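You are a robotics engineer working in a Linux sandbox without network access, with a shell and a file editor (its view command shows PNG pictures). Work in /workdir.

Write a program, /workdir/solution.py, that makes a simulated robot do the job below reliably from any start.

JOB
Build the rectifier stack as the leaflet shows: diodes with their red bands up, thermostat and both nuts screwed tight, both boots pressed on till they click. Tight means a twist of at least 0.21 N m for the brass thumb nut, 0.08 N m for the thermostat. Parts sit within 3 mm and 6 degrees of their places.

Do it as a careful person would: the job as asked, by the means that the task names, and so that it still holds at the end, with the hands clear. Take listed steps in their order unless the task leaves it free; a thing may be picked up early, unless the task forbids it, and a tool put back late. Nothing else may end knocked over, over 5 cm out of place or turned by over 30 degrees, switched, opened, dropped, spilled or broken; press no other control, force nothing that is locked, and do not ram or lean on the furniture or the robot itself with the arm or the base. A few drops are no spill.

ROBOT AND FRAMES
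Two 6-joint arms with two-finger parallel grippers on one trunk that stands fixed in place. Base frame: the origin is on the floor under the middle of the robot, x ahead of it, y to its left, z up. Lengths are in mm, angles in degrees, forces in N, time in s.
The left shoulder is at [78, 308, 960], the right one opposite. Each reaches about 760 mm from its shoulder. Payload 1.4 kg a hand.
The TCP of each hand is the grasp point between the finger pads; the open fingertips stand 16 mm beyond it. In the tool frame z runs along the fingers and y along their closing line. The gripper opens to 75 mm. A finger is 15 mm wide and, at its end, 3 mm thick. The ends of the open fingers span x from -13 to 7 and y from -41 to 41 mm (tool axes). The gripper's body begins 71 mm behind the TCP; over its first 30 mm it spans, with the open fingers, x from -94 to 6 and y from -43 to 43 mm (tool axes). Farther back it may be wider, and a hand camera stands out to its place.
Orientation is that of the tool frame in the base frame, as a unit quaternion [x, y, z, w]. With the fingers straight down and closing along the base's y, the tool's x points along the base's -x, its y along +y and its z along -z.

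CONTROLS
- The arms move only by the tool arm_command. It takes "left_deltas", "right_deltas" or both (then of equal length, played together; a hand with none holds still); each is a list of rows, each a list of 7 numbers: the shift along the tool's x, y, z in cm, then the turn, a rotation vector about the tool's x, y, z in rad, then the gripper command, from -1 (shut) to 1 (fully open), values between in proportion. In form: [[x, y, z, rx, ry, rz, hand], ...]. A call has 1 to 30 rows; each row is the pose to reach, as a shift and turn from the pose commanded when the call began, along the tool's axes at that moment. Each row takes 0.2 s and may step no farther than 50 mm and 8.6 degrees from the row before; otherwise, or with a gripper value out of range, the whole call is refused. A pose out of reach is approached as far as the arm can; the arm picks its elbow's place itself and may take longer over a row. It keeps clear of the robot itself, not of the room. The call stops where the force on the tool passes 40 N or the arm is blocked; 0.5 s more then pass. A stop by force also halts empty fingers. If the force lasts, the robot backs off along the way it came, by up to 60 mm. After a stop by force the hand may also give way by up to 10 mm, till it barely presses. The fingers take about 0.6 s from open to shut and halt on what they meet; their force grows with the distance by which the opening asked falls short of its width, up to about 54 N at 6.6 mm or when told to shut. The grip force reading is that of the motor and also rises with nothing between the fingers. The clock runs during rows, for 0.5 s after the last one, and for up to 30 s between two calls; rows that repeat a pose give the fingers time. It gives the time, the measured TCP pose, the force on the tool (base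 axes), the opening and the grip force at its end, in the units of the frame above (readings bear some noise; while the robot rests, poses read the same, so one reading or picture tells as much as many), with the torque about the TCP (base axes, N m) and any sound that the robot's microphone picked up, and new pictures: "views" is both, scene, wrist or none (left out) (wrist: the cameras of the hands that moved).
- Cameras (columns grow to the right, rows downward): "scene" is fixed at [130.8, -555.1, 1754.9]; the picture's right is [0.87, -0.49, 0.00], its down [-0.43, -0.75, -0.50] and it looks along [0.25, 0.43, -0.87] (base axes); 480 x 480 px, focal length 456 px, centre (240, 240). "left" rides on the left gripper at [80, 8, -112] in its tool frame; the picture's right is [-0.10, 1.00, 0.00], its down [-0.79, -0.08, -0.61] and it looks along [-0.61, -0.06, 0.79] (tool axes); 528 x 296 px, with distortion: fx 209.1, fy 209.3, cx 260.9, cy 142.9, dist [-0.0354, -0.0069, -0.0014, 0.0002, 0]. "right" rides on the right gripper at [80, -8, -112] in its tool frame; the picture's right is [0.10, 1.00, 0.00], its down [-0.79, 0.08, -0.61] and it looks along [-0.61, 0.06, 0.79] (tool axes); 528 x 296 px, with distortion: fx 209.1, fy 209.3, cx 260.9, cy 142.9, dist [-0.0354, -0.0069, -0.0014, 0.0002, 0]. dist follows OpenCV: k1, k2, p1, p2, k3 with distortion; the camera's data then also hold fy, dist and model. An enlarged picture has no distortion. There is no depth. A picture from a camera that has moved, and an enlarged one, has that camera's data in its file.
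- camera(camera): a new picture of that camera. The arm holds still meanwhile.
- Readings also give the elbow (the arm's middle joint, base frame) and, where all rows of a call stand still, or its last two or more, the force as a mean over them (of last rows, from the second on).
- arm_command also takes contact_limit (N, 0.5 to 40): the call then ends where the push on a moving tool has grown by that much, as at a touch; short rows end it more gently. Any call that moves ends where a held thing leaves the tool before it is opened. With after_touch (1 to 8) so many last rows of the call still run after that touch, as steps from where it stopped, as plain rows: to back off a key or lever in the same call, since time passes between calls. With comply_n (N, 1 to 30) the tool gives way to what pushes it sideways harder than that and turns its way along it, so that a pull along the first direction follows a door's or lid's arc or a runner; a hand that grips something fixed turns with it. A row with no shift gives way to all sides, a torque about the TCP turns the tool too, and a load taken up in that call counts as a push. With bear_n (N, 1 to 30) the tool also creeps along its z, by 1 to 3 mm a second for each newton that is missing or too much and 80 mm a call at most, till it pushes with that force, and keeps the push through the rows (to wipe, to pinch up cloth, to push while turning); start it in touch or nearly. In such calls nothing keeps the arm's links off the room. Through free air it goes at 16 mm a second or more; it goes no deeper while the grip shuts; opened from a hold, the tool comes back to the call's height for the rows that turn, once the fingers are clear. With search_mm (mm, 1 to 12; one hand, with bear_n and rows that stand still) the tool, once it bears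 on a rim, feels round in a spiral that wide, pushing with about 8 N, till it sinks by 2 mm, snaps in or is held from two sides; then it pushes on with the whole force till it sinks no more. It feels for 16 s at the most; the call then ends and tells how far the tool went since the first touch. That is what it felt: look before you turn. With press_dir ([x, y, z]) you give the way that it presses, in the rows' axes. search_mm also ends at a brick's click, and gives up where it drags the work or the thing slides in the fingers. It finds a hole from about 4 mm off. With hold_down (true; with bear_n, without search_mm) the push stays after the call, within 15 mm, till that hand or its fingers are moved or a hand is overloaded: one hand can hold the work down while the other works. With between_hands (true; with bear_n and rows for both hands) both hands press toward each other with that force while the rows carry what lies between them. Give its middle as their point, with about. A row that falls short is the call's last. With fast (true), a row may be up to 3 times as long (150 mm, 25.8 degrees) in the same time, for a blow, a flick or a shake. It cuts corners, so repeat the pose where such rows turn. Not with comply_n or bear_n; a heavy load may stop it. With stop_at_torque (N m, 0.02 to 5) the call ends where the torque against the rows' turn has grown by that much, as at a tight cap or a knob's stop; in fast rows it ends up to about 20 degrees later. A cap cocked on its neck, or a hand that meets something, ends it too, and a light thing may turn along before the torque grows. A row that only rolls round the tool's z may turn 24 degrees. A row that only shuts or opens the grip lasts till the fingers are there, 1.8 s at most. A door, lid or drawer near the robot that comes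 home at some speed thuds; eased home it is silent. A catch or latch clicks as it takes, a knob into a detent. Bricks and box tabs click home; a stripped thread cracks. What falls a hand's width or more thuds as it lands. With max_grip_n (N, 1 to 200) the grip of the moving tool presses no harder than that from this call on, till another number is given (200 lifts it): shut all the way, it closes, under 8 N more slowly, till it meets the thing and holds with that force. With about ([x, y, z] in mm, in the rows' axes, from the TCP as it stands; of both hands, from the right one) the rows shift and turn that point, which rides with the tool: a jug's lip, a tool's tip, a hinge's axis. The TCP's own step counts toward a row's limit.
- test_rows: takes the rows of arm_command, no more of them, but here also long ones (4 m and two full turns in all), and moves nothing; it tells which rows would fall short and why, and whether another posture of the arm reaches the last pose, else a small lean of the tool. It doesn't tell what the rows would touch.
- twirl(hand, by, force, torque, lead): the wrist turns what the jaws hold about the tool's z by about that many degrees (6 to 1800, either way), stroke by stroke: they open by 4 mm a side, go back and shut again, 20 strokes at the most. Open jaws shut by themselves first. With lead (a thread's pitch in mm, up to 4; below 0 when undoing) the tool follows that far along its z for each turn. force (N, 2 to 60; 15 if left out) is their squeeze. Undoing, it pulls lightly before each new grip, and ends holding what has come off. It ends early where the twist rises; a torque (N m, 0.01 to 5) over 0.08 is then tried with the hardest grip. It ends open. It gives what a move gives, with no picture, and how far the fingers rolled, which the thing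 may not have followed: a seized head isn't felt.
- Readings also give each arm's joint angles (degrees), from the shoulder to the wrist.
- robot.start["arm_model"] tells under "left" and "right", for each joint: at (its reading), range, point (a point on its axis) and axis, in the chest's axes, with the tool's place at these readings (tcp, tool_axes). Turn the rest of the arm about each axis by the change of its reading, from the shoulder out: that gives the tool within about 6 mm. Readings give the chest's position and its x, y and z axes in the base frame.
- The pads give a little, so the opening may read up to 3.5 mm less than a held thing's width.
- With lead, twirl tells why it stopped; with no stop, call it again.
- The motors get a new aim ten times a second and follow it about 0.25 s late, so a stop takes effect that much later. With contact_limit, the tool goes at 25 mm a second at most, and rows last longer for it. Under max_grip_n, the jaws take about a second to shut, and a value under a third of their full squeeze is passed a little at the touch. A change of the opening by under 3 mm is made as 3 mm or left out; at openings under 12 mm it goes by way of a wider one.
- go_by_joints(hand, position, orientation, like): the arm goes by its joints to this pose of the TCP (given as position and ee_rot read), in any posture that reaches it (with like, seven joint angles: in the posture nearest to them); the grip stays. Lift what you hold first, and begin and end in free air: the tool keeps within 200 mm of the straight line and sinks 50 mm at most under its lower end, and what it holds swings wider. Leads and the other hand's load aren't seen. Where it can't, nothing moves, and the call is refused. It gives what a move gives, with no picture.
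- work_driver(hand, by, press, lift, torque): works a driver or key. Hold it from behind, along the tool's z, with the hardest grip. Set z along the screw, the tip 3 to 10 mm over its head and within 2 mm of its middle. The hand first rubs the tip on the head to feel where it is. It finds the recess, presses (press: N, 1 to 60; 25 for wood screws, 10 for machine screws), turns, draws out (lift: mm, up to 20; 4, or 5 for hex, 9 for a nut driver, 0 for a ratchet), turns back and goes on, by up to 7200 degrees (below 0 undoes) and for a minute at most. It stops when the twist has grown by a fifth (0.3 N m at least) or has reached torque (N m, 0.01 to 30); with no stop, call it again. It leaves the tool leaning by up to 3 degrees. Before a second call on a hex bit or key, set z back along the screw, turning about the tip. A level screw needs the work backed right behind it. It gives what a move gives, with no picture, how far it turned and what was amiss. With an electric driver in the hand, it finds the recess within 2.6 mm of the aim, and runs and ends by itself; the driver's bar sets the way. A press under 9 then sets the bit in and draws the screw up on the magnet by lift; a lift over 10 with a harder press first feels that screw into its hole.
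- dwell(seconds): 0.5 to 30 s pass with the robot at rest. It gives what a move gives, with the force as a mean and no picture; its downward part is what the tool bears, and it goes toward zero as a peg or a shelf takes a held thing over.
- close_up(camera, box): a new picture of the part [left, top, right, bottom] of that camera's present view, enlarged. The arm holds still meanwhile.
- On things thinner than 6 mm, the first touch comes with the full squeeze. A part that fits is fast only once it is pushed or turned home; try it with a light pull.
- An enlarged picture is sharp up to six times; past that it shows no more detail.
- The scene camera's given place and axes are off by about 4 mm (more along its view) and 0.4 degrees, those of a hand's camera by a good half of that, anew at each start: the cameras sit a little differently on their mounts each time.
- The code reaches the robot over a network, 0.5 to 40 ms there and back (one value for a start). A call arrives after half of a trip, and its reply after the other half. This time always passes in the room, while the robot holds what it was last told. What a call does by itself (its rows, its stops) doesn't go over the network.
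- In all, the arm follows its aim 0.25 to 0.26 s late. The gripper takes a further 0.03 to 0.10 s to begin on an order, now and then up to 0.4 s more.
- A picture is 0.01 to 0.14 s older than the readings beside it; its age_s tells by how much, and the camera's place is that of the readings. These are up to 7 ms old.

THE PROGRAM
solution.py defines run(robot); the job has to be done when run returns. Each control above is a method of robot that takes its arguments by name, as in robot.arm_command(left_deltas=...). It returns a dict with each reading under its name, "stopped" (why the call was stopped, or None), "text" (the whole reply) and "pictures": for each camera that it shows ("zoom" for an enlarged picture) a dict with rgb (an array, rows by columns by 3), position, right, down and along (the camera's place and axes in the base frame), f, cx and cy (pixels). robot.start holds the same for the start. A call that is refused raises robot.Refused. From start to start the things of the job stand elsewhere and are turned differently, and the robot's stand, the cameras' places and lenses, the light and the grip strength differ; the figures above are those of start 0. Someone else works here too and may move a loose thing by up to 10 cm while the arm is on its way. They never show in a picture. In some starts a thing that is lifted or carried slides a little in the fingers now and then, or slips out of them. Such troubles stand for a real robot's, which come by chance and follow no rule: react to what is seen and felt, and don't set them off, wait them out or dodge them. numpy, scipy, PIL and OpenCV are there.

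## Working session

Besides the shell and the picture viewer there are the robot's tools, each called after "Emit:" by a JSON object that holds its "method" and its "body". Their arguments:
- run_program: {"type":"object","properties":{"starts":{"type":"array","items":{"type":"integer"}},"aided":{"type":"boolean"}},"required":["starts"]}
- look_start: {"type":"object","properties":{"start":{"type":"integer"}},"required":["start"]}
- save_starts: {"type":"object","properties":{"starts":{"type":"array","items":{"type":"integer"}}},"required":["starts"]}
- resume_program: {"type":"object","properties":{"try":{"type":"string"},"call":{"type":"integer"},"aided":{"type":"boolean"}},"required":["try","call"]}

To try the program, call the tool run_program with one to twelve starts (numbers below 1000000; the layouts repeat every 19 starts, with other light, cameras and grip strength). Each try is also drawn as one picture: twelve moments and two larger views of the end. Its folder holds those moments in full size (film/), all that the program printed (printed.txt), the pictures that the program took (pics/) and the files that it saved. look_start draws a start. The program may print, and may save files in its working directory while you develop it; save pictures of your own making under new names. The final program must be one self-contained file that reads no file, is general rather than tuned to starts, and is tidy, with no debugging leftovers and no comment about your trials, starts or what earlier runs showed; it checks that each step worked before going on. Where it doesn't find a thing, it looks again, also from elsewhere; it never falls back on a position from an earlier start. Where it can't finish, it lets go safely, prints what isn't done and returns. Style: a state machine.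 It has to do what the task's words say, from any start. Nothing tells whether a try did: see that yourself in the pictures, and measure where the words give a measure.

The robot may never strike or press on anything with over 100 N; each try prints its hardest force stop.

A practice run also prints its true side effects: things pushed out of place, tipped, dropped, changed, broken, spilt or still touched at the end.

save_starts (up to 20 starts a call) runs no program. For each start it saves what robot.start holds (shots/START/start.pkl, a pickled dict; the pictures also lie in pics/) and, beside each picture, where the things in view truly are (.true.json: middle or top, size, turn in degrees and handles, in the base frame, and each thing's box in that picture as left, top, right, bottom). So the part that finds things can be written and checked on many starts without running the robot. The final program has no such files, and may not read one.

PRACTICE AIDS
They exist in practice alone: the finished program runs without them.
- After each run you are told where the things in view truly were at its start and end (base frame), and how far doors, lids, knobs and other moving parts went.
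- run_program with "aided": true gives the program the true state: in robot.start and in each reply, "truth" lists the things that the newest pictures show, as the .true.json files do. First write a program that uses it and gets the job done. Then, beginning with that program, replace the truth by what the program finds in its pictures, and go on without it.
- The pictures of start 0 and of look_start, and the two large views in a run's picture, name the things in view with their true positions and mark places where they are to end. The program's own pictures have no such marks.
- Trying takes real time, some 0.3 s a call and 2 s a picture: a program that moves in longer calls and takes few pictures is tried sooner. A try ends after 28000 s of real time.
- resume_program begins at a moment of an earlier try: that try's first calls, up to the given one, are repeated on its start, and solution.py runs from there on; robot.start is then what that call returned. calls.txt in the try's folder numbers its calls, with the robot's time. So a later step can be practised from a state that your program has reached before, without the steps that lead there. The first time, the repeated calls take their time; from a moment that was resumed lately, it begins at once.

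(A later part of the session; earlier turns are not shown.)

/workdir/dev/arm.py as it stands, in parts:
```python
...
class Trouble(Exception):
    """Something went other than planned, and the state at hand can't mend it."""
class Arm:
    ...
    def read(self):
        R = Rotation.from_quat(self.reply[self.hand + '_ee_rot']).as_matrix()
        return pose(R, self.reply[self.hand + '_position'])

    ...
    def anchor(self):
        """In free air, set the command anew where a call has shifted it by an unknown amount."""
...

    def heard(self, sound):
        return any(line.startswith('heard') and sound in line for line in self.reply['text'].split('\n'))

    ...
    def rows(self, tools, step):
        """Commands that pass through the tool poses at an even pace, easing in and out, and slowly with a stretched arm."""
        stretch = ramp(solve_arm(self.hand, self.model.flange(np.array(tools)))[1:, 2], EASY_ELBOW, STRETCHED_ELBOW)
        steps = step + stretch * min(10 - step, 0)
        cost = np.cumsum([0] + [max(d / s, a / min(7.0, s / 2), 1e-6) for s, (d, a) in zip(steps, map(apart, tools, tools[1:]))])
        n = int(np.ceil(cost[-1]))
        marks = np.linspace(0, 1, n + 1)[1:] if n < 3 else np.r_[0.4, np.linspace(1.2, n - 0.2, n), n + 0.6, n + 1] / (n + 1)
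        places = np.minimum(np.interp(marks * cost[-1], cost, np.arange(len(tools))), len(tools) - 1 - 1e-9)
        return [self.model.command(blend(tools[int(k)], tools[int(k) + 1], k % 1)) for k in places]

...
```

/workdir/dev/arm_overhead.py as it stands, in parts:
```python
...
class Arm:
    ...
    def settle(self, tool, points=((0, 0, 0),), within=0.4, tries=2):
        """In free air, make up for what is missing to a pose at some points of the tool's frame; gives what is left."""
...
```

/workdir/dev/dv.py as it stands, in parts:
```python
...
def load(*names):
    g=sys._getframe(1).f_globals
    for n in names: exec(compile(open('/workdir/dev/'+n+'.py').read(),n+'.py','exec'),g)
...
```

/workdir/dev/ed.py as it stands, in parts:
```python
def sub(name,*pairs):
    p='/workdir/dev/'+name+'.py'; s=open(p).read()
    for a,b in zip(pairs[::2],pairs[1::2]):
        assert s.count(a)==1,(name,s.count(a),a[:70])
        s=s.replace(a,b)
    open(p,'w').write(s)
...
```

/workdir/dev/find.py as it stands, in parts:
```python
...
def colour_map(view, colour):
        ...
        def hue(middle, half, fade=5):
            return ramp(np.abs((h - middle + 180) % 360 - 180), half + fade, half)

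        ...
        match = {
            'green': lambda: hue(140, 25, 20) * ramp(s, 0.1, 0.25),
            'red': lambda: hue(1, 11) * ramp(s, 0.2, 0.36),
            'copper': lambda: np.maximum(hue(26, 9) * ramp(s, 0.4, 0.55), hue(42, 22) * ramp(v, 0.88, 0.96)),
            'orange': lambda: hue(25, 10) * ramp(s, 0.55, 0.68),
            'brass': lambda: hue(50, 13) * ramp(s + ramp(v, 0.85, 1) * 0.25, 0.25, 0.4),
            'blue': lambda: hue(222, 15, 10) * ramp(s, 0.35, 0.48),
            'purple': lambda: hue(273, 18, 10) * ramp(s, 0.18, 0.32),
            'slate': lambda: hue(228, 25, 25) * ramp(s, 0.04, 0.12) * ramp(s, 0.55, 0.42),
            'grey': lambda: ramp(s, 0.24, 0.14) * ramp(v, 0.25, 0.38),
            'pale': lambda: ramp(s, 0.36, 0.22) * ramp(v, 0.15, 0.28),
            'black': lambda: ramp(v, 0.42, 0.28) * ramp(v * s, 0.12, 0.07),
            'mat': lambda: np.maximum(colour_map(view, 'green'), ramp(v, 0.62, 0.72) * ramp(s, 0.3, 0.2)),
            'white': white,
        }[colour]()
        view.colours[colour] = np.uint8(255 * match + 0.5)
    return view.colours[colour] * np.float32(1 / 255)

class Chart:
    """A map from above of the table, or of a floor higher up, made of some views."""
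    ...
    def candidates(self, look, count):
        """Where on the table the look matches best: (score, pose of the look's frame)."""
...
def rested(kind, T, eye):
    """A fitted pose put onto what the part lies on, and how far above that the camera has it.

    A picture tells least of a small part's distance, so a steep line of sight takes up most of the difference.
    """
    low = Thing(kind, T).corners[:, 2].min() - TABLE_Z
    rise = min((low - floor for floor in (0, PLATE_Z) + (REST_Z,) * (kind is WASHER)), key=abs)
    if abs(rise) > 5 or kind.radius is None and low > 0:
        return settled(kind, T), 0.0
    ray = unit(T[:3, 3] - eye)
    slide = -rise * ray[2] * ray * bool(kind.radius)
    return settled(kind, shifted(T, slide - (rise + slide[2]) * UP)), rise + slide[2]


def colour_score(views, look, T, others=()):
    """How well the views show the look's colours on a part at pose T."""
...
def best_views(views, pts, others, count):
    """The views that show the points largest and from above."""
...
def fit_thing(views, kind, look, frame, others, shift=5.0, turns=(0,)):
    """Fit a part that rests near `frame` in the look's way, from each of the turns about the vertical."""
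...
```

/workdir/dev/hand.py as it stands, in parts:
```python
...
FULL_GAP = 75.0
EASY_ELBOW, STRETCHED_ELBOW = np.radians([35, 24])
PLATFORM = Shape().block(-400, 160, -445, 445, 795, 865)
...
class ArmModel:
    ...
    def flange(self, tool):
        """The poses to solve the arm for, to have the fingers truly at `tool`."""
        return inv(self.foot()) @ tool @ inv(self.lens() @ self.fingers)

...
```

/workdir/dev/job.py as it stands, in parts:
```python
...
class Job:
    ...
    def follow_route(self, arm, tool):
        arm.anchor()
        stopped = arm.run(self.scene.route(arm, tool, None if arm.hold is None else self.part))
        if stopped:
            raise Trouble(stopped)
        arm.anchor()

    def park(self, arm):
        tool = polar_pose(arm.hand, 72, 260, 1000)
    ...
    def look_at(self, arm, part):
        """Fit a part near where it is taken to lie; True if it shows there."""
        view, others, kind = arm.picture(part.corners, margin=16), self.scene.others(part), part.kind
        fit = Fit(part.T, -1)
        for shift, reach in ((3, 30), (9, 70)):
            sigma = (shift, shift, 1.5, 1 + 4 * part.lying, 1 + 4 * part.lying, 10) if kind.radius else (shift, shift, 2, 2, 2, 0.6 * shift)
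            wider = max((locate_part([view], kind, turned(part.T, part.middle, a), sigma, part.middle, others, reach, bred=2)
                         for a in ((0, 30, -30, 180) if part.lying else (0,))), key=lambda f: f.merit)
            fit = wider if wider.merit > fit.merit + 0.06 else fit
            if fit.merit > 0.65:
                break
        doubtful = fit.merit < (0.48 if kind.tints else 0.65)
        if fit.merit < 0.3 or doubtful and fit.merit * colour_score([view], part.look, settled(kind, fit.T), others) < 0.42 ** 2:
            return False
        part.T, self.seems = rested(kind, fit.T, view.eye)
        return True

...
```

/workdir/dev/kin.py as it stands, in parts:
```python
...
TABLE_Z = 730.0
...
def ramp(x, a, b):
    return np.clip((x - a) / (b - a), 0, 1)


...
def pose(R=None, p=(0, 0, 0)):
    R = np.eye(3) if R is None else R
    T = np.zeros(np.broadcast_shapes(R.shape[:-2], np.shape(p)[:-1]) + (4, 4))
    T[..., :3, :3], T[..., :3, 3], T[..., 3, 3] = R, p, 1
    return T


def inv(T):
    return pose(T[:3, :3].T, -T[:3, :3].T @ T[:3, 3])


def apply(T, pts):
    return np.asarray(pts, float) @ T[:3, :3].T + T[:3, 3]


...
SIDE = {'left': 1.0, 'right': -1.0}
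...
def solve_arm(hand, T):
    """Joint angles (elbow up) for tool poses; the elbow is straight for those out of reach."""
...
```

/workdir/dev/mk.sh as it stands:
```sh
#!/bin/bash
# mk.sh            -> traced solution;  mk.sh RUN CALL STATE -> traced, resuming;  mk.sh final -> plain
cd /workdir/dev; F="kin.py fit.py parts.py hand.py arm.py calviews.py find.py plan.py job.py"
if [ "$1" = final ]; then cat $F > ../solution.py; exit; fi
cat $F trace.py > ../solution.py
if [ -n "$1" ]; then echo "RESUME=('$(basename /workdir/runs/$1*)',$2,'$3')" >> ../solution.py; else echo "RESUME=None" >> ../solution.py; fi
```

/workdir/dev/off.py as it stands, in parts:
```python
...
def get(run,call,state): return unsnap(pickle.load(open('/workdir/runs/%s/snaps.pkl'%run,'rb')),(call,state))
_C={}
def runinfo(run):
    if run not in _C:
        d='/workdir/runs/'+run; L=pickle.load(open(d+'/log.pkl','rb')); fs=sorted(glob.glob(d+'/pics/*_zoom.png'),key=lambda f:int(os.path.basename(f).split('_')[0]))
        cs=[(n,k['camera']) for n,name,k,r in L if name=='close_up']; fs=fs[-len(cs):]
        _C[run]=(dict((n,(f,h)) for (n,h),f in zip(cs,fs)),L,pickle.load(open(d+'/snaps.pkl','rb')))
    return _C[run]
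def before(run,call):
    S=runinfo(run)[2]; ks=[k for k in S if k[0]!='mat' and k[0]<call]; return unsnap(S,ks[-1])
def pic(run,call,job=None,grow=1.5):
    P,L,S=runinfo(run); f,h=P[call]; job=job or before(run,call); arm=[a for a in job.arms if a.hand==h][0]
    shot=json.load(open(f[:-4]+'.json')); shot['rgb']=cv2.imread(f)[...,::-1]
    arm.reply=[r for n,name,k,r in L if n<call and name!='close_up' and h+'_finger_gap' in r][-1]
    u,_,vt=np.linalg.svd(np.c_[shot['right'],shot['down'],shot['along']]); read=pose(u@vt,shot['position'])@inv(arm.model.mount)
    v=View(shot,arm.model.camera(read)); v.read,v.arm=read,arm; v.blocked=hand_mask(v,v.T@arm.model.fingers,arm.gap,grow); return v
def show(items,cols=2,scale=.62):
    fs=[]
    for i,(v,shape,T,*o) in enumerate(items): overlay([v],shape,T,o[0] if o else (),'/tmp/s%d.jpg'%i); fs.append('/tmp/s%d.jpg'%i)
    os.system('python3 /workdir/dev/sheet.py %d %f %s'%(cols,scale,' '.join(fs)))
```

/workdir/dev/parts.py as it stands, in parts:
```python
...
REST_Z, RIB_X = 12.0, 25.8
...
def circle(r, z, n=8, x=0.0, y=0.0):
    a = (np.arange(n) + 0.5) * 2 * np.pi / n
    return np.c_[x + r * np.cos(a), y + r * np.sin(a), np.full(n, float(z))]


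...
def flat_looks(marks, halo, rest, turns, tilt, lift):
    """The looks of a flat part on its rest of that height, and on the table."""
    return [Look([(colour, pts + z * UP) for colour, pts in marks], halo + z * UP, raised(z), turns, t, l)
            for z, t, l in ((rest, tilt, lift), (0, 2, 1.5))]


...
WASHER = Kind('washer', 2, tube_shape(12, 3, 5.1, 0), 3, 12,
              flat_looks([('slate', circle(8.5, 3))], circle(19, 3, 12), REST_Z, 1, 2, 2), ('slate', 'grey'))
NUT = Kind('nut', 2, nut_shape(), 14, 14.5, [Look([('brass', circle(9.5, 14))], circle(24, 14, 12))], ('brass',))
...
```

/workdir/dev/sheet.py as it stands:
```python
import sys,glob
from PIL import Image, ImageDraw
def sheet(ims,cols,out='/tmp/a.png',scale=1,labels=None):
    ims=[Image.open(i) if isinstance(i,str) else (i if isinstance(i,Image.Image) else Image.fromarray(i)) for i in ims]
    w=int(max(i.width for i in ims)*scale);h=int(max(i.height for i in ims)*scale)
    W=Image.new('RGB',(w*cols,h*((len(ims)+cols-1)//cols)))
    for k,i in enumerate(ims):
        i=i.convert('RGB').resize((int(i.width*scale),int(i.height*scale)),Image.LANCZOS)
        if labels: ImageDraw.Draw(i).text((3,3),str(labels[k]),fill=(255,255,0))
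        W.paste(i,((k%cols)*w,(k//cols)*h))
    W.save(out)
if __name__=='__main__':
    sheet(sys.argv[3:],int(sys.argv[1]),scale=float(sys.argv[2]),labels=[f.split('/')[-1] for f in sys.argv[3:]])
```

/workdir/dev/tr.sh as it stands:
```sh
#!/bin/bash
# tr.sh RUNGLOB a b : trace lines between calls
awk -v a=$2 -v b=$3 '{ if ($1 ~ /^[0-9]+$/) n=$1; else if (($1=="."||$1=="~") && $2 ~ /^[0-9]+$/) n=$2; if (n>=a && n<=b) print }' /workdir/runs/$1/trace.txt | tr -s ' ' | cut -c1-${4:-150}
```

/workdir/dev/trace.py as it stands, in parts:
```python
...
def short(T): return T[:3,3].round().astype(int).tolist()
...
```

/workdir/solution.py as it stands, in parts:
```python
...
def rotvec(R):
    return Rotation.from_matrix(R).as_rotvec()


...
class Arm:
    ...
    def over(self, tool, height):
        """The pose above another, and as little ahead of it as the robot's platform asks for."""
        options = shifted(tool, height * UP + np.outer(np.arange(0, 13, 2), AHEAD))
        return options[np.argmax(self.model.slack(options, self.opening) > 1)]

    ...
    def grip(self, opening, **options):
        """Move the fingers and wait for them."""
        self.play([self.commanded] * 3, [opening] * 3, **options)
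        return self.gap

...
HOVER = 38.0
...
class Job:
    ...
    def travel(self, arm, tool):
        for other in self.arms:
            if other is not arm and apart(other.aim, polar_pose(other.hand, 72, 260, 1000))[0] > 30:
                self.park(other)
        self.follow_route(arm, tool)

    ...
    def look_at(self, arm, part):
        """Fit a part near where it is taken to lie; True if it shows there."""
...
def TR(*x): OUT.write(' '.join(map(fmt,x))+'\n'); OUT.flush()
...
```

```bash
cd /workdir/dev; cat > /tmp/b2.py <<'E'
exec(open('/workdir/dev/off.py').read())
out=[];al=[]
for d in sorted(glob.glob('/workdir/runs/04[345]_start*')):
    if d.endswith('.link') or not os.path.exists(d+'/log.pkl'): continue
    run=os.path.basename(d); P,L,S=runinfo(run); last={}; lastk={}; rows=[]
    for n,name,k,r in L:
        if name!='close_up':
            for h in SIDE:
                if h+'_position' in r: last[h]=r
            lastk=k
        else:
            h=k['camera']; sh=json.load(open(P[n][0][:-4]+'.json')); r0=last[h]
            T=pose(Rotation.from_quat(r0[h+'_ee_rot']).as_matrix(),r0[h+'_position'])
            rows.append((n,h,apply(inv(T),np.array(sh['position'])),r0[h+'_joint angles'][3],len(lastk.get(h+'_deltas',[])),r0[h+'_position'],r0[h+'_force'],sh['age_s']))
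    for h in SIDE:
        m=np.median([r[2] for r in rows if r[1]==h],0)
        for r in rows:
            if r[1]==h:
                e=np.linalg.norm(r[2]-m); al.append(e)
                if e>1.0: out.append('%s %d %s %.1f elbow %.0f rows %d %s F%s age %.2f'%(run[4:],r[0],h[0],e,r[3],r[4],np.round(r[5]).astype(int),np.round(r[6]).astype(int),r[7]))
    _C.clear()
print(len(al),np.percentile(al,[50,90,95,99,100]).round(2)); print(len(out)); print('\n'.join(out[:60]))
E
python3 /tmp/b2.py
```

```text
3366 [0.39 0.74 0.88 1.38 6.29]
114
start135 50 l 1.7 elbow 99 rows 4 [244   8 936] F[ 0  3 -1] age 0.03
start135 60 l 1.4 elbow 71 rows 22 [477 -30 952] F[ 3 -2  0] age 0.04
start135 388 l 1.4 elbow 97 rows 7 [620 424 795] F[ 1  1 -2] age 0.03
start135 394 l 1.0 elbow 48 rows 19 [645 317 807] F[0 1 0] age 0.04
start135 684 l 1.1 elbow 152 rows 19 [399 277 784] F[0 0 2] age 0.03
start135 691 l 1.6 elbow 110 rows 30 [385 424 778] F[ 0 -2  1] age 0.05
start135 696 l 1.3 elbow 109 rows 7 [386 425 784] F[ 0  1 -1] age 0.02
start135 232 r 1.0 elbow 44 rows 28 [659 -88 789] F[-5 -2  0] age 0.02
start135 488 r 1.0 elbow 67 rows 6 [444 -61 857] F[-2 -1 -2] age 0.03
start135 489 r 1.0 elbow 67 rows 6 [444 -61 857] F[-2 -1 -2] age 0.01
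start140 59 l 1.2 elbow 97 rows 25 [ 350  148 1054] F[-1  1 -2] age 0.04
start140 143 l 1.5 elbow 90 rows 27 [398 523 782] F[0 0 1] age 0.03
start140 148 l 1.4 elbow 91 rows 7 [398 522 785] F[ 0  0 -1] age 0.05
start140 166 l 1.2 elbow 77 rows 6 [370   1 828] F[ 0  0 -1] age 0.02
start140 167 l 1.2 elbow 77 rows 6 [370   1 828] F[ 0  0 -1] age 0.02
start140 251 l 1.3 elbow 44 rows 22 [567 294 796] F[-10   2   0] age 0.02
start140 289 l 1.3 elbow 82 rows 8 [406  39 849] F[-1  0 -2] age 0.02
start140 716 l 1.5 elbow 42 rows 6 [579 572 787] F[1 1 0] age 0.04
start140 572 r 2.1 elbow 44 rows 12 [ 596 -109  794] F[10  3 -2] age 0.03
start141 98 l 1.1 elbow 114 rows 26 [356 118 788] F[0 0 2] age 0.04
start141 120 l 1.2 elbow 86 rows 30 [419 547 783] F[-2 -1  1] age 0.05
start141 154 l 1.3 elbow 97 rows 22 [455 200 781] F[0 0 1] age 0.05
start141 167 l 1.0 elbow 100 rows 7 [456 209 777] F[ 2  1 -2] age 0.03
start141 258 l 1.2 elbow 60 rows 19 [542 430 795] F[-4 -1  0] age 0.03
start141 307 l 1.2 elbow 59 rows 7 [554 244 771] F[ 6  0 -2] age 0.04
start141 334 l 1.0 elbow 118 rows 7 [393 289 779] F[ 1  0 -4] age 0.05
start141 374 l 1.3 elbow 133 rows 7 [263 488 782] F[ 0  0 -3] age 0.02
start141 411 l 1.1 elbow 34 rows 26 [679 431 806] F[2 0 0] age 0.02
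start141 416 l 1.1 elbow 35 rows 7 [672 429 785] F[-13  -2  -2] age 0.03
start141 722 l 1.4 elbow 128 rows 13 [469 285 788] F[ 0 -1  3] age 0.05
start141 796 r 1.1 elbow 80 rows 7 [363 -11 882] F[ 0  0 -1] age 0.05
start141 797 r 1.0 elbow 80 rows 7 [363 -11 882] F[ 0  0 -1] age 0.04
start151 58 l 1.2 elbow 92 rows 4 [ 382  139 1062] F[ 1 -1  0] age 0.03
start151 164 l 1.1 elbow 86 rows 30 [382   4 819] F[0 0 1] age 0.04
start151 165 l 1.1 elbow 86 rows 30 [382   4 819] F[0 0 1] age 0.04
start151 317 l 1.1 elbow 46 rows 7 [651 126 784] F[ 9 -3 -2] age 0.01
start151 325 l 1.2 elbow 68 rows 7 [ 355 -202  787] F[-1  1 -1] age 0.02
start151 478 l 1.3 elbow 40 rows 17 [654 434 806] F[ 9  1 -1] age 0.04
start151 760 l 1.2 elbow 54 rows 8 [483 246 960] F[-6  1 -3] age 0.03
start151 129 r 1.2 elbow 54 rows 20 [518  -2 864] F[4 2 0] age 0.04
start151 736 r 1.1 elbow 52 rows 8 [ 478 -384  961] F[ 7 -1  2] age 0.01
start134 418 l 1.5 elbow 60 rows 7 [ 351 -122  780] F[-5  8 -5] age 0.04
start134 435 l 1.2 elbow 142 rows 7 [267 439 772] F[ 1  2 -7] age 0.03
start134 760 l 1.3 elbow 119 rows 25 [338 551 786] F[2 0 1] age 0.02
start134 516 r 1.4 elbow 53 rows 28 [579 -13 792] F[ 7  4 -1] age 0.05
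start134 587 r 1.3 elbow 137 rows 7 [ 322 -287  787] F[-1  1  0] age 0.03
start150 256 l 1.1 elbow 74 rows 8 [350 -27 853] F[1 0 0] age 0.10
start150 257 l 1.1 elbow 74 rows 8 [350 -27 853] F[1 0 0] age 0.09
start150 273 l 1.1 elbow 119 rows 7 [370 536 781] F[-1  1 -2] age 0.11
start150 735 l 1.5 elbow 133 rows 16 [289 434 788] F[0 0 2] age 0.10
start150 117 r 1.7 elbow 40 rows 18 [666 -51 783] F[ 8  3 -3] age 0.12
start150 440 r 1.8 elbow 43 rows 19 [ 677 -203  785] F[-1  0  2] age 0.10
start150 489 r 1.0 elbow 107 rows 7 [322 132 774] F[-2 -2  0] age 0.09
start142 54 l 1.2 elbow 98 rows 12 [ 367   -8 1018] F[ 0  1 -2] age 0.08
start142 271 l 1.2 elbow 132 rows 3 [382 270 772] F[0 0 2] age 0.07
start142 276 l 1.2 elbow 131 rows 7 [384 270 784] F[ 1 -1 -2] age 0.10
start142 823 l 1.0 elbow 51 rows 7 [610 506 779] F[ 2  0 -1] age 0.08
start142 883 l 1.1 elbow 54 rows 23 [713 426 790] F[-6 -2  1] age 0.07
start142 888 l 1.1 elbow 53 rows 7 [715 427 779] F[10  2 -3] age 0.08
start142 891 l 1.4 elbow 92 rows 18 [335 -49 855] F[-1  0  1] age 0.08
```

```bash
cd /workdir/dev; ./mk.sh '045_start148' 415 INSPECT; cat >> ../solution.py <<'E'
def experiment(job):
    arm,move,part=job.arm,job.move,job.part
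    arm.opening=move.grip.opening
    hover=arm.over(move.tool,HOVER)
    job.travel(arm,hover)
    def rd(tag):
        r=arm.reply; TR(tag,r['time'],arm.read()[:3,3]-arm.commanded[:3,3],np.degrees(rotvec(arm.read()[:3,:3]@arm.commanded[:3,:3].T)),r['left_joint angles'],r['left_force'])
    rd('end')
    for k in range(14):
        arm.reply=job.robot.dwell(seconds=0.55); rd('dwell')
    arm.reply=job.robot.dwell(seconds=5); rd('dwell5')
    for k in range(5):
        arm.reply=job.robot.dwell(seconds=0.55); rd('dwell')
    job.look_at(arm,part)
E
ls -d /workdir/runs/045*148*; cat mk.sh | tail -2; tail -25 ../solution.py | head -12
```

```text
/workdir/runs/045_start148
cat $F trace.py > ../solution.py
if [ -n "$1" ]; then echo "RESUME=('$(basename /workdir/runs/$1*)',$2,'$3')" >> ../solution.py; else echo "RESUME=None" >> ../solution.py; fi
            S=pickle.load(open('/workdir/runs/%s/snaps.pkl'%RESUME[0],'rb')); job=unsnap(S,RESUME[1:]); CALLS[0]=RESUME[1]
            for a in job.arms:
                old=a.read(); a.reply=robot.start if a.hand+'_position' in robot.start else a.reply
                TR('resume',a.hand,*apart(old,a.read()))
            if 'experiment' in G: experiment(job)
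            else: job.run(State[RESUME[2]])
        else: Job(robot).run()
    except Exception: TR(traceback.format_exc()); print(traceback.format_exc()[-600:])
    finally:
        pickle.dump(SNAPS,open('snaps.pkl','wb')); pickle.dump(robot.log,open('log.pkl','wb')); TR('END',CALLS[0],'cpu',time.process_time()-t0)
RESUME=('045_start148',415,'INSPECT')
def experiment(job):
```

Emit:
{"method": "resume_program", "body": {"try": "045_start148", "call": 415}}

```text
start 148: the program ran to its end; ended at 851 s after 24 calls; force stops 0; side effects: none; picture: runs/047_start148/film.png
truly, at the start (base frame, mm): lower heat sink middle [361.0, -146.0, 785.0], turned -20.0 degrees; lower bus bar middle [543.0, 129.0, 752.0], turned -97.0 degrees; upper bus bar middle [520.0, -421.0, 759.0], turned 2.0 degrees; diode locator middle [635.0, -181.0, 745.0], turned -80.0 degrees; disc diode middle [404.0, 350.0, 740.0], turned -76.0 degrees; disc diode middle [322.0, 5.0, 740.0], turned -70.0 degrees; disc diode middle [292.0, 208.0, 740.0], turned -178.0 degrees; upper heat sink middle [789.0, 199.0, 748.0], turned 124.0 degrees; stud sleeve middle [288.0, -563.0, 748.0], turned -50.0 degrees; insulating collar middle [494.0, -661.0, 734.0], turned -79.0 degrees; thrust washer middle [554.0, -645.0, 743.0], turned -82.0 degrees; stud sleeve middle [382.0, -605.0, 748.0], turned 59.0 degrees; insulating collar middle [697.0, -333.0, 734.0], turned 48.0 degrees; thrust washer middle [605.0, -638.0, 743.0], turned -82.0 degrees; blue terminal boot middle [482.0, 302.0, 739.0], turned 49.0 degrees; red terminal boot middle [666.0, 194.0, 739.0], turned 150.0 degrees
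truly, at the end (base frame, mm): lower heat sink middle [355.0, -71.0, 785.0], turned 8.0 degrees; lower bus bar middle [360.0, -103.0, 785.0], turned 8.0 degrees; upper bus bar middle [360.0, -105.0, 809.0], turned 8.0 degrees; diode locator middle [355.0, -70.0, 782.0], turned -172.0 degrees; disc diode middle [407.0, -63.0, 789.0], turned -56.0 degrees; disc diode middle [302.0, -76.0, 789.0], turned 176.0 degrees; disc diode middle [355.0, -71.0, 789.0], turned 70.0 degrees; upper heat sink middle [789.0, 199.0, 748.0], turned 124.0 degrees; stud sleeve middle [259.0, -84.0, 793.0], turned -4.0 degrees; insulating collar middle [494.0, -661.0, 734.0], turned -79.0 degrees; thrust washer middle [554.0, -645.0, 743.0], turned -82.0 degrees; stud sleeve middle [452.0, -58.0, 793.0], turned 131.0 degrees; insulating collar middle [697.0, -333.0, 734.0], turned 48.0 degrees; thrust washer middle [605.0, -638.0, 743.0], turned -82.0 degrees; blue terminal boot middle [482.0, 302.0, 739.0], turned 49.0 degrees; red terminal boot middle [666.0, 194.0, 739.0], turned 150.0 degrees
```

```bash
cat /workdir/runs/047_start148/trace.txt | cut -c1-200
```

```text
resume left 0.41 0.14
resume right 0.51 0.00
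   . anchor 417 was [1.0 1.7 0.03] now [-0.10 0.20 0.00] 
end 824.4 [5.5 -0.84 5.7] [-0.07 -1.6 0.27] [7.1 72.1 0.00 39.6 22.8 119.1 30.1] [-11.5 0.60 0.80]
dwell 825.5 [1.1 -0.34 -1.0] [0.05 -0.25 0.23] [7.1 72.5 0.00 39.6 23.9 119.1 30.1] [-6.0 1.1 0.10]
dwell 826.6 [1.1 -0.34 -0.90] [0.05 -0.25 0.23] [7.1 72.5 0.00 39.6 23.9 119.1 30.1] [-5.4 0.70 -0.30]
dwell 827.7 [1.2 -0.34 -0.80] [0.05 -0.25 0.23] [7.1 72.5 0.00 39.6 23.9 119.1 30.1] [-5.4 0.00 -0.10]
dwell 828.8 [1.3 -0.34 -0.70] [0.05 -0.25 0.23] [7.1 72.5 0.00 39.5 23.9 119.1 30.1] [-6.5 0.20 -0.20]
dwell 830.0 [1.3 -0.34 -0.60] [0.05 -0.25 0.23] [7.1 72.5 0.00 39.5 23.9 119.1 30.1] [-4.1 1.1 -0.50]
dwell 831.1 [1.3 -0.34 -0.50] [0.05 -0.25 0.23] [7.1 72.5 0.00 39.5 23.9 119.1 30.1] [-4.9 0.60 0.80]
dwell 832.2 [1.4 -0.24 -0.50] [0.05 -0.25 0.23] [7.1 72.5 0.00 39.5 23.9 119.1 30.1] [-4.1 0.70 0.40]
dwell 833.3 [1.4 -0.34 -0.30] [0.05 -0.25 0.23] [7.1 72.5 0.00 39.5 23.9 119.1 30.1] [-3.2 -0.30 -0.70]
dwell 834.4 [1.4 -0.34 -0.30] [0.05 -0.25 0.23] [7.1 72.5 0.00 39.5 24.0 119.1 30.1] [-3.2 0.20 -0.30]
dwell 835.6 [1.5 -0.34 -0.30] [0.10 -0.39 0.25] [7.1 72.5 0.00 39.5 24.0 119.1 30.1] [-3.4 0.00 -0.50]
dwell 836.7 [1.5 -0.34 -0.20] [0.10 -0.39 0.25] [7.1 72.5 0.00 39.5 24.0 119.1 30.1] [-2.4 -0.10 0.20]
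dwell 837.8 [1.5 -0.34 -0.20] [0.10 -0.39 0.25] [7.1 72.5 0.00 39.5 24.0 119.1 30.1] [-1.8 0.30 -0.20]
dwell 838.9 [1.5 -0.34 -0.20] [0.10 -0.39 0.25] [7.1 72.5 0.00 39.5 24.0 119.1 30.1] [-2.1 -0.10 0.50]
dwell 840.0 [1.5 -0.34 -0.20] [0.10 -0.39 0.25] [7.1 72.5 0.00 39.4 24.0 119.1 30.1] [-1.9 0.90 0.40]
dwell5 845.5 [1.6 -0.34 -0.10] [-0.00 -0.42 0.20] [7.1 72.5 0.00 39.4 24.0 119.0 30.1] [-1.4 0.20 0.40]
dwell 846.7 [1.6 -0.34 -0.10] [0.10 -0.39 0.25] [7.1 72.5 0.00 39.4 24.0 119.0 30.1] [-1.2 0.60 0.00]
dwell 847.8 [1.6 -0.34 -0.10] [0.10 -0.39 0.25] [7.1 72.5 0.00 39.4 24.0 119.0 30.1] [-1.7 0.20 -0.30]
dwell 848.9 [1.6 -0.34 -0.10] [0.10 -0.39 0.25] [7.1 72.5 0.00 39.4 24.0 119.0 30.1] [-0.80 -0.50 0.30]
dwell 850.0 [1.6 -0.34 -0.10] [0.10 -0.39 0.25] [7.1 72.5 0.00 39.4 24.0 119.0 30.1] [-2.2 0.10 -0.20]
dwell 851.1 [1.6 -0.24 -0.10] [0.10 -0.39 0.25] [7.1 72.5 0.00 39.4 24.0 119.0 30.1] [-0.70 -0.40 0.40]
   ~ 439 look_at 0.65/0.78 n664 d [10.4 1.2 -6.2] r [-0.10 0.28 -0.51]
END 439 cpu 1.2
```

```bash
cd /workdir/dev; cat ed.py; sed -n 280,368p plan.py
```

```text
def sub(name,*pairs):
    p='/workdir/dev/'+name+'.py'; s=open(p).read()
    for a,b in zip(pairs[::2],pairs[1::2]):
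        assert s.count(a)==1,(name,s.count(a),a[:70])
        s=s.replace(a,b)
    open(p,'w').write(s)
def between(name,a,b,new):
    p='/workdir/dev/'+name+'.py'; s=open(p).read(); assert s.count(a)==1,(name,s.count(a),a); i=s.index(a); j=s.index(b,i+1) if b else len(s)
    open(p,'w').write(s[:i]+new+s[j:])
            if load:
                fine &= PLATFORM.distance(apply_all(options, balls[:, :3])).min(1) > 12
            return options[np.argmax(fine)]

        up, down = ([lifted(way[k], h) for h in np.linspace(0, rise[k], 6)] for k in (0, -1))
        across = [lifted(T, h) for T, h in zip(way, rise)]
        return arm.rows(up, 18) + arm.rows(across, 25 if load else 38) + arm.rows([across[-1]] + down[:0:-1] + [tool], 16)


# -------------------------------------------------------------- planning


class Move:
    """One grasp and carry: with which arm and grip, from which tool pose, and where the part goes."""

    def __init__(self, arm, grip, tool, target, purpose, cost):
        self.arm, self.grip, self.tool, self.target, self.purpose, self.cost = arm, grip, tool, target, purpose, cost


def footprint(kind):
    """Points that cover a part as seen from above."""
    if kind.radius:
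        return np.vstack(kind.shape.hulls())
    return np.vstack([grid(np.arange(b[0], b[3] + 1, (b[3] - b[0]) / np.ceil((b[3] - b[0]) / 12)),
                           np.linspace(b[1], b[4], int((b[4] - b[1]) / 12) + 2), 0) for b in kind.shape.boxes])


def postures(kind):
    """The ways in which a part is put down on the table, about the origin."""
    if kind.radius is None:
        return [pose(rot_z(a)) for a in np.arange(24 // len(spins(kind))) * np.pi / 12]
    lying = [look.rest for look in kind.looks if look.rest[2, 2] < 0.5]
    return [np.eye(4)] + [pose(rot_z(a)) @ rest for rest in lying for a in np.arange(8) * np.pi / 4]


def relay_poses(scene, thing, keep_clear=()):
    """Free places, well spread, where the part can be put down for a new grasp, and their costs."""
    kind = thing.kind
    step = 20 if kind.radius else 25
    spots = grid(np.arange(230, 640, step), np.arange(-560, 561, step), TABLE_Z)
    room = scene.floor_room(spots, [thing])
    for other in keep_clear:
        room = np.minimum(room, other.beside(spots))
    poses, costs = [], []
    if kind.radius:
        chosen = []
        for k in np.argsort(-np.minimum(room, 70), kind='stable'):
            if room[k] > kind.radius + 22 and all(np.linalg.norm(spots[k] - spots[j]) > 75 for j in chosen):
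                chosen.append(k)
        for k in chosen:
            poses += [shifted(T, spots[k]) for T in postures(kind)]
            costs += [ramp(room[k] - kind.radius, 50, 20)] * len(postures(kind))
        return poses, costs
    spots = spots[room > 36]
    for T in postures(kind):
        fit = scene.floor_room(apply(T, footprint(kind)) + spots[:, None], [thing]).min(1)
        chosen = []
        for k in np.argsort(-fit):
            if fit[k] > 10 and all(np.linalg.norm(spots[k] - spots[j]) > 70 for j in chosen):
                chosen.append(k)
        poses += [shifted(T, spots[k]) for k in chosen]
        costs += [1.5 * ramp(fit[k], 30, 10) for k in chosen]
    return poses, costs


def drag_poses(scene, thing):
    """Where a part gets to when it is slid straight over free table."""
    pts = apply(thing.T, footprint(thing.kind))
    poses = []
    for a in np.radians(np.arange(90, 271, 15)):
        for distance in range(10, 130, 10):
            shift = distance * np.array([np.cos(a), np.sin(a), 0])
            fresh = thing.beside(pts + shift) > 14
            if (scene.floor_room(pts + shift, [thing])[fresh] < 4).any():
                break
            if distance % 20 == 0:
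                poses.append(shifted(thing.T, shift))
    return poses


def fits_part(arm, kind, grip):
    """Which of the grasps keep the hand, but for its fingers' ends, off the part itself."""
    balls = hand_balls(arm.hand, grip.opening)
    if grip.width != 54 and kind in (LOCATOR, COOLER):
        balls = balls[balls[:, 2] < -30]
    return (kind.shape.distance(apply_all(grip.poses, balls[:, :3])) - balls[:, 3]).min(1) > 1.5


def unlike(tools, other):
```

```bash
cd /workdir/dev; cat > /tmp/e.py <<'E'
exec(open('/workdir/dev/ed.py').read())
sub('arm','''        """Commands that pass through the tool poses at an even pace, easing in and out, and slowly with a stretched arm."""
        stretch = ramp(solve_arm(self.hand, self.model.flange(np.array(tools)))[1:, 2], EASY_ELBOW, STRETCHED_ELBOW)
        steps = step + stretch * min(10 - step, 0)
        cost = np.cumsum([0] + [max(d / s, a / min(7.0, s / 2), 1e-6) for s, (d, a) in zip(steps, map(apart, tools, tools[1:]))])
''','''        """Commands that pass through the tool poses at an even pace, easing in and out, and with no rush of the elbow."""
        bends = np.degrees(np.abs(np.diff(solve_arm(self.hand, self.model.flange(np.array(tools)))[:, 2])))
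        cost = np.cumsum([0] + [max(d / step, a / min(7.0, step / 2), bend / 10, 1e-6)
                                for bend, (d, a) in zip(bends, map(apart, tools, tools[1:]))])
''','''    def heard(self''','''    def settle(self):
        """Give a stretched arm the time to stop swaying."""
        if solve_arm(self.hand, self.commanded)[2] < SWAYING_ELBOW:
            self.reply = self.robot.dwell(seconds=0.7)

    def heard(self''')
sub('hand','EASY_ELBOW, STRETCHED_ELBOW = np.radians([35, 24])','SWAYING_ELBOW, EASY_ELBOW, STRETCHED_ELBOW = np.radians([62, 35, 24])')
sub('job','''            raise Trouble(stopped)
        arm.anchor()
''','''            raise Trouble(stopped)
        arm.anchor()
        arm.settle()
''','''            sigma = (shift, shift, 1.5, 1 + 4 * part.lying, 1 + 4 * part.lying, 10) if kind.radius else (shift, shift, 2, 2, 2, 0.6 * shift)
''','''            tilt = 5 if part.lying else 0.7 * shift if kind is WASHER else 1
            sigma = (shift, shift, 1.5, tilt, tilt, 10) if kind.radius else (shift, shift, 0.7 * shift, 2, 2, 0.6 * shift)
''')
sub('find','''    if abs(rise) > 5 or kind.radius is None and low > 0:''','''    if low > 0 and (abs(rise) > 5 or kind.radius is None):''')
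E
python3 /tmp/e.py; ./tr.sh '045*148' 560 760 170 | grep -v '^ *\.' | grep -v '~' | head -70
```

```text
562 VERIFY collar
 CHECK 0.70 71 [0.11 -0.40 0.19] 0.02 0.09 
564 CHOOSE_PART 
564 SURVEY 
 found lowerh[338,-69]0.00 locato[338,-69]0.89 lowerb[338,-69]0.59 thermo[346,-121]0.72 sleeve[434,-55]0.68 collar[434,-55]0.63 diode[338,-69]0.61 sleeve[242,-83]0.59 dio
 cpu 19.1
607 SITE_BASE 
 base [338 -69 730] 8.2 None
607 CHOOSE_PART 
607 PLAN washer
 move build right lean 28 w 24 cost 5.7 from [539 -644 742] r 590 to [242 -83 821]
607 INSPECT washer
610 GRASP washer
616 PLAN washer
 move build right lean 28 w 24 cost 6.3 from [538 -644 742] r 588 to [242 -83 821]
616 INSPECT washer
618 SEARCH washer
 at [549 -667 730] 0.54
623 PLAN washer
 move relay right lean 37 w 24 cost 6.5 from [549 -667 730] r 611 to [390 -560 730]
623 INSPECT washer
625 SEARCH washer
630 SURVEY 
 found lowerh[337,-71]0.00 locato[337,-71]0.89 lowerb[337,-71]0.59 thermo[344,-124]0.72 sleeve[434,-59]0.68 collar[434,-59]0.63 diode[337,-71]0.61 sleeve[241,-84]0.59 dio
 cpu 18.3
673 SITE_BASE 
 base [337 -71 730] 7.5 None
673 CHOOSE_PART 
673 PLAN washer
 move relay right lean 39 w 24 cost 6.4 from [591 -636 742] r 628 to [390 -560 730]
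673 INSPECT washer
676 SEARCH washer
 at [550 -667 730] 0.52
681 PLAN washer
 move relay right lean 39 w 24 cost 6.7 from [550 -667 730] r 612 to [390 -560 730]
681 INSPECT washer
683 SEARCH washer
688 SURVEY 
 found lowerh[338,-69]0.00 locato[338,-69]0.89 lowerb[338,-69]0.59 thermo[345,-122]0.72 sleeve[434,-55]0.68 collar[434,-55]0.63 diode[338,-69]0.61 sleeve[242,-83]0.59 dio
 cpu 17.5
731 SITE_BASE 
 base [338 -69 730] 8.2 None
731 CHOOSE_PART 
731 PLAN washer
 move relay right lean 40 w 24 cost 8.0 from [548 -665 730] r 609 to [310 -560 730]
731 INSPECT washer
734 GRASP washer
 TROUBLE a part slipped out of the fingers
737 RECOVER washer
740 SEARCH washer
 at [539 -667 730] 0.67
745 PLAN washer
 move relay right lean 37 w 24 cost 13.9 from [539 -667 730] r 603 to [390 -480 730]
745 INSPECT washer
747 GRASP washer
752 CARRY washer
753 SET_DOWN washer
760 PLAN washer
 move build right lean 10 w 24 cost 0.04 from [393 -479 730] r 378 to [242 -83 821]
760 INSPECT washer
```

```bash
cd /workdir/dev; ./tr.sh '045*148' 760 1000 150 | grep -v '^ *\.' | grep -v '~' | grep -v found | head -40 | tail -28; cat > /tmp/b3.py <<'E'
exec(open('/workdir/dev/off.py').read())
run='045_start148'
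items=[]
P,L,S=runinfo(run)
for c in (610,618,625,676,683,734):
    job=before(run,c); v=pic(run,c,job); v.arm.picture=lambda *a,**k: v
    T0=job.part.T.copy(); ok=job.look_at(v.arm,job.part); T=job.part.T
    print(c,ok,T0[:3,3].round(1),T[:3,3].round(1),np.degrees(np.arccos(T[2,2])).round(1),job.seems)
    items.append((v,WASHER.shape,T))
show(items,3,.5)
E
python3 /tmp/b3.py; grep look_at /tmp/trace.txt | cut -c1-120
```

```text
760 PLAN washer
 move build right lean 10 w 24 cost 0.04 from [393 -479 730] r 378 to [242 -83 821]
760 INSPECT washer
762 GRASP washer
767 CARRY washer
769 ALIGN washer
771 INSERT washer
774 LOWER washer
778 VERIFY washer
 CHECK 0.66 64 [0.95 0.85 -0.30] -1.2 0.90 
780 CHOOSE_PART 
780 SURVEY 
 cpu 18.1
823 SITE_BASE 
 base [338 -69 730] 8.1 None
823 CHOOSE_PART 
823 SURVEY 
 cpu 19.1
867 SITE_BASE 
 base [338 -71 730] 7.6 None
867 CHOOSE_PART 
867 SURVEY 
 cpu 18.5
911 SITE_BASE 
 base [338 -69 730] 8.1 None
911 CHOOSE_PART 
911 FINISH 
END 915 cpu 265.9
610 True [ 539.2 -644.2  742.2] [ 538.4 -643.8  742.2] 1.2 -0.8813427966561872
618 True [ 537.8 -643.5  742.4] [ 540.9 -651.8  744.9] 14.1 -2.0357523026094855
625 True [ 549.  -666.7  730.5] [ 550.3 -672.9  732.6] 13.0 1.0366573914073833
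676 False [ 591.  -635.8  742.2] [ 591.  -635.8  742.2] 0.9 -0.4298782653235657
683 True [ 549.6 -667.2  730.1] [ 550.  -672.8  732.6] 13.0 0.9913950884733265
734 True [ 548.4 -665.1  730. ] [ 545.9 -669.5  732.6] 13.0 -2.0605955469817228
   ~ 0 look_at 0.70/0.71 n126 d [-0.07 0.34 -1.6] r [-0.37 0.16 0.19]
   ~ 0 look_at 0.73/0.79 n114 d [0.95 -5.9 3.6] r [9.5 -5.3 -0.40]
   ~ 0 look_at 0.76/0.78 n69 d [-2.3 -5.9 -0.30] r [12.2 -4.8 0.13]
```

View /tmp/a.png

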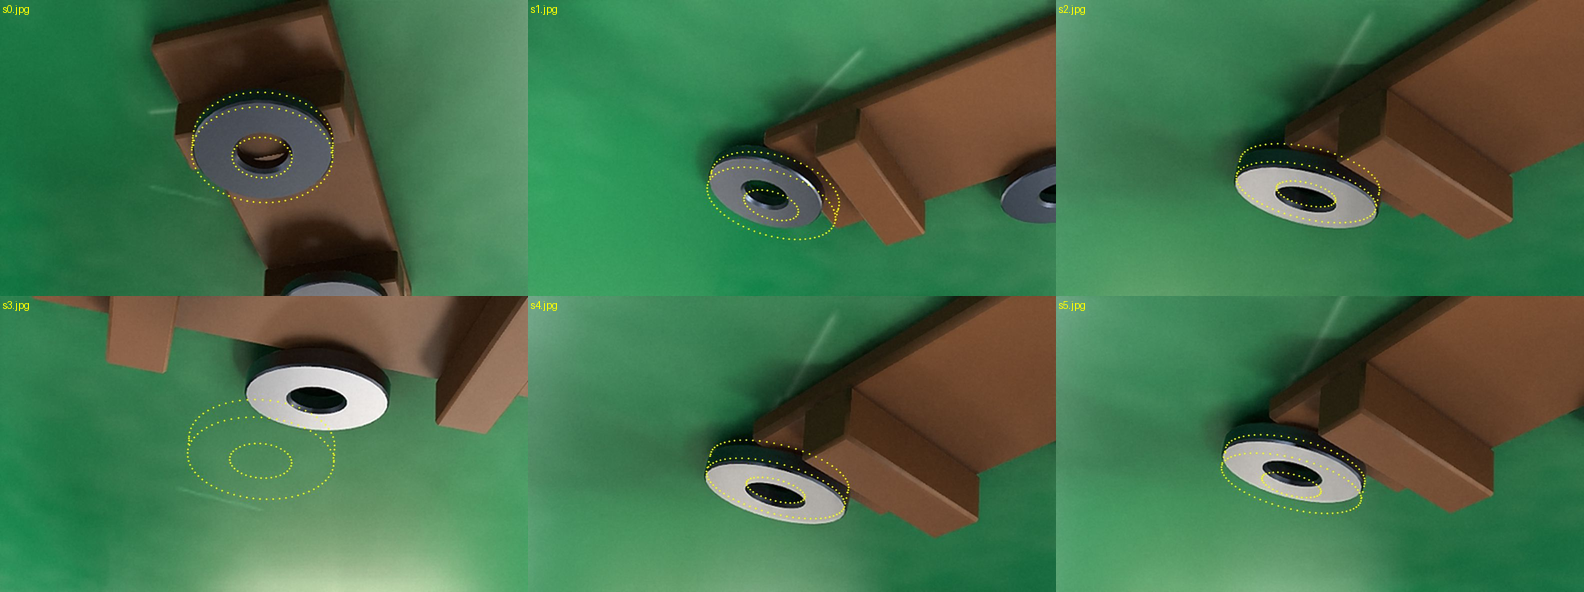

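```bash
cd /workdir/dev; cat > /tmp/b3.py <<'E'
exec(open('/workdir/dev/off.py').read())
run='045_start148'
P,L,S=runinfo(run)
job=get(run,676,'SEARCH')
cs=[c for c in P if 676<c<=681]; print(cs)
views=[pic(run,c,job,1.5 if i==0 else 4) for i,c in enumerate(cs)]
for v in views: v.arm.balance=v.arm.balance
mid=job.part.middle; job.scene.things.remove(job.part)
print([(t.kind.name,short(t.T)) for t in job.scene.things if not t.built])
ch=Chart(views,mid[:2]-170,mid[:2]+170,2.5,[],TABLE_Z)
items=[]
for look in WASHER.looks:
    for score,frame in ch.candidates(look,4):
        t=fit_thing(views,WASHER,look,frame,[])
        vs=best_views(views,apply(frame,look.halo),[],4)
        print(look.rest[2,3],round(float(score),2),short(frame),t and (short(t.T),round(t.quality,2),round(colour_score(vs,look,t.T),2)))
for v in views: items.append((v,WASHER.shape,pose(None,(581,-640,734))))
show(items,2,.7)
E
python3 /tmp/b3.py
```

```text
[677, 679, 681]
[('lower heat sink', [337, -71, 730]), ('washer rest', [565, -640, 730]), ('nut', [411, -306, 730]), ('nut', [529, -200, 730]), ('blue boot', [469, 308, 739]), ('red boot', [637, 199, 739])]
12.0 0.49 [536, -658, 730] ([535, -655, 742], np.float64(0.33), np.float64(0.29))
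12.0 0.31 [579, -738, 730] ([579, -741, 742], np.float64(0.23), np.float64(0.27))
12.0 0.26 [749, -753, 730] ([740, -748, 742], np.float64(0.17), np.float64(0.2))
12.0 0.24 [624, -796, 730] ([619, -798, 742], np.float64(0.13), np.float64(0.18))
0.0 0.63 [546, -666, 730] ([550, -667, 730], np.float64(0.52), np.float64(0.54))
0.0 0.27 [591, -756, 730] ([593, -759, 730], np.float64(0.21), np.float64(0.25))
0.0 0.27 [749, -763, 730] ([741, -759, 730], np.float64(0.22), np.float64(0.22))
0.0 0.24 [621, -796, 730] ([614, -791, 730], np.float64(0.14), np.float64(0.16))
```

View /tmp/a.png

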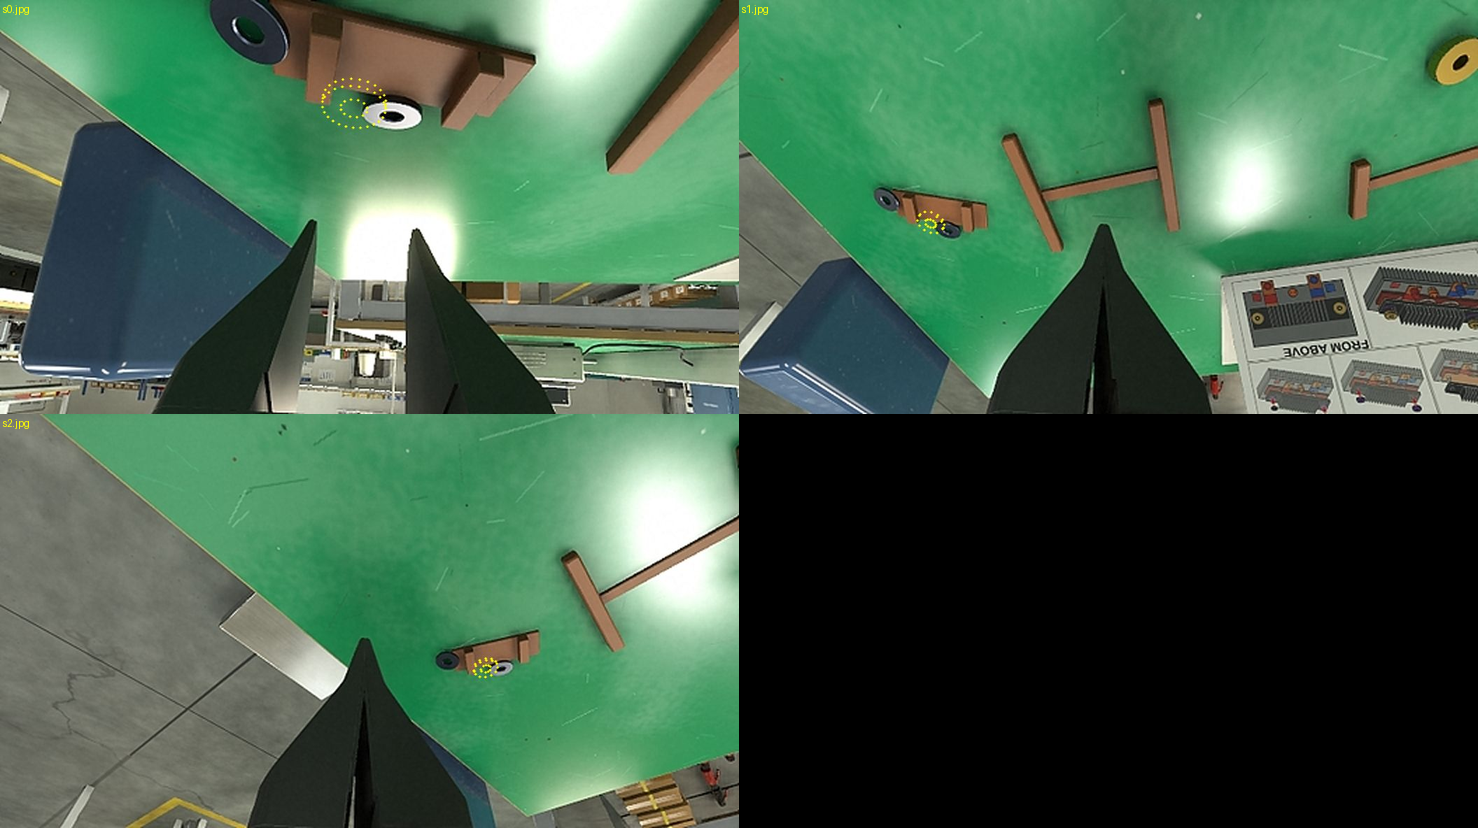

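```bash
cd /workdir/dev; cat /tmp/a6.py; cat > /tmp/e.py <<'E'
exec(open('/workdir/dev/ed.py').read())
sub('find',"""            'slate': lambda: hue(228, 25, 25) * ramp(s, 0.04, 0.12) * ramp(s, 0.55, 0.42),
""","""            'steel': lambda: np.maximum(hue(228, 25, 25) * ramp(s, 0.04, 0.12) * ramp(s, 0.55, 0.42), ramp(s, 0.14, 0.08) * ramp(v, 0.6, 0.75)),
""")
sub('parts',"""flat_looks([('slate', circle(8.5, 3))], circle(19, 3, 12), REST_Z, 1, 2, 2), ('slate', 'grey'))""","""flat_looks([('steel', circle(8.5, 3))], circle(19, 3, 12), REST_Z, 1, 2, 2), ('steel', 'grey'))""",
"""            for z, t, l in ((rest, tilt, lift), (0, 2, 1.5))]""","""            for z, t, l in ((rest, tilt, lift), (0, 4, 1.5))]""")
E
python3 /tmp/e.py; grep -n "slate" *.py | head; python3 /tmp/b3.py
```

```text
exec(open('/workdir/dev/off.py').read())
import resource,time
def rss(): return resource.getrusage(0).ru_maxrss/1e3
run='044_start134'; P,L,S=runinfo(run); job=get(run,98,'SURVEY'); print(rss())
V=[pic(run,n,job,4) for n in sorted(P) if n<98 and n not in (68,70,95,97)]
for v in V: v.arm=v.arm
print(len(V),rss()); t=time.time()
job.views=V; job.sweeps=1; job.survey(); print(rss(),time.time()-t)
print(' '.join('%s%s%.3f'%(t.kind.name.replace(' ','')[:6],t.T[:2,3].round(1).tolist(),t.quality) for t in job.scene.things))
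t_tint.py:3:TINTS={DIODE:('red','pale'),SLEEVE:('pale',),COLLAR:('purple',),WASHER:('slate','grey'),NUT:('brass',),THERMOSTAT:('orange',),BLUE_BOOT:('blue',),RED_BOOT:('red',)}
[677, 679, 681]
[('lower heat sink', [337, -71, 730]), ('washer rest', [565, -640, 730]), ('nut', [411, -306, 730]), ('nut', [529, -200, 730]), ('blue boot', [469, 308, 739]), ('red boot', [637, 199, 739])]
12.0 0.54 [549, -573, 730] ([556, -578, 742], np.float64(0.15), np.float64(0.14))
12.0 0.49 [536, -658, 730] ([535, -655, 742], np.float64(0.33), np.float64(0.29))
12.0 0.47 [606, -476, 730] ([610, -473, 742], np.float64(0.15), np.float64(0.36))
12.0 0.32 [576, -626, 730] ([581, -626, 742], np.float64(0.29), np.float64(0.21))
0.0 0.63 [546, -666, 730] ([548, -665, 732], np.float64(0.58), np.float64(0.63))
0.0 0.48 [561, -568, 730] ([563, -567, 730], np.float64(0.17), np.float64(0.28))
0.0 0.47 [614, -476, 730] ([616, -479, 730], np.float64(0.12), np.float64(0.29))
0.0 0.44 [591, -628, 730] ([593, -627, 732], np.float64(0.48), np.float64(0.39))
```

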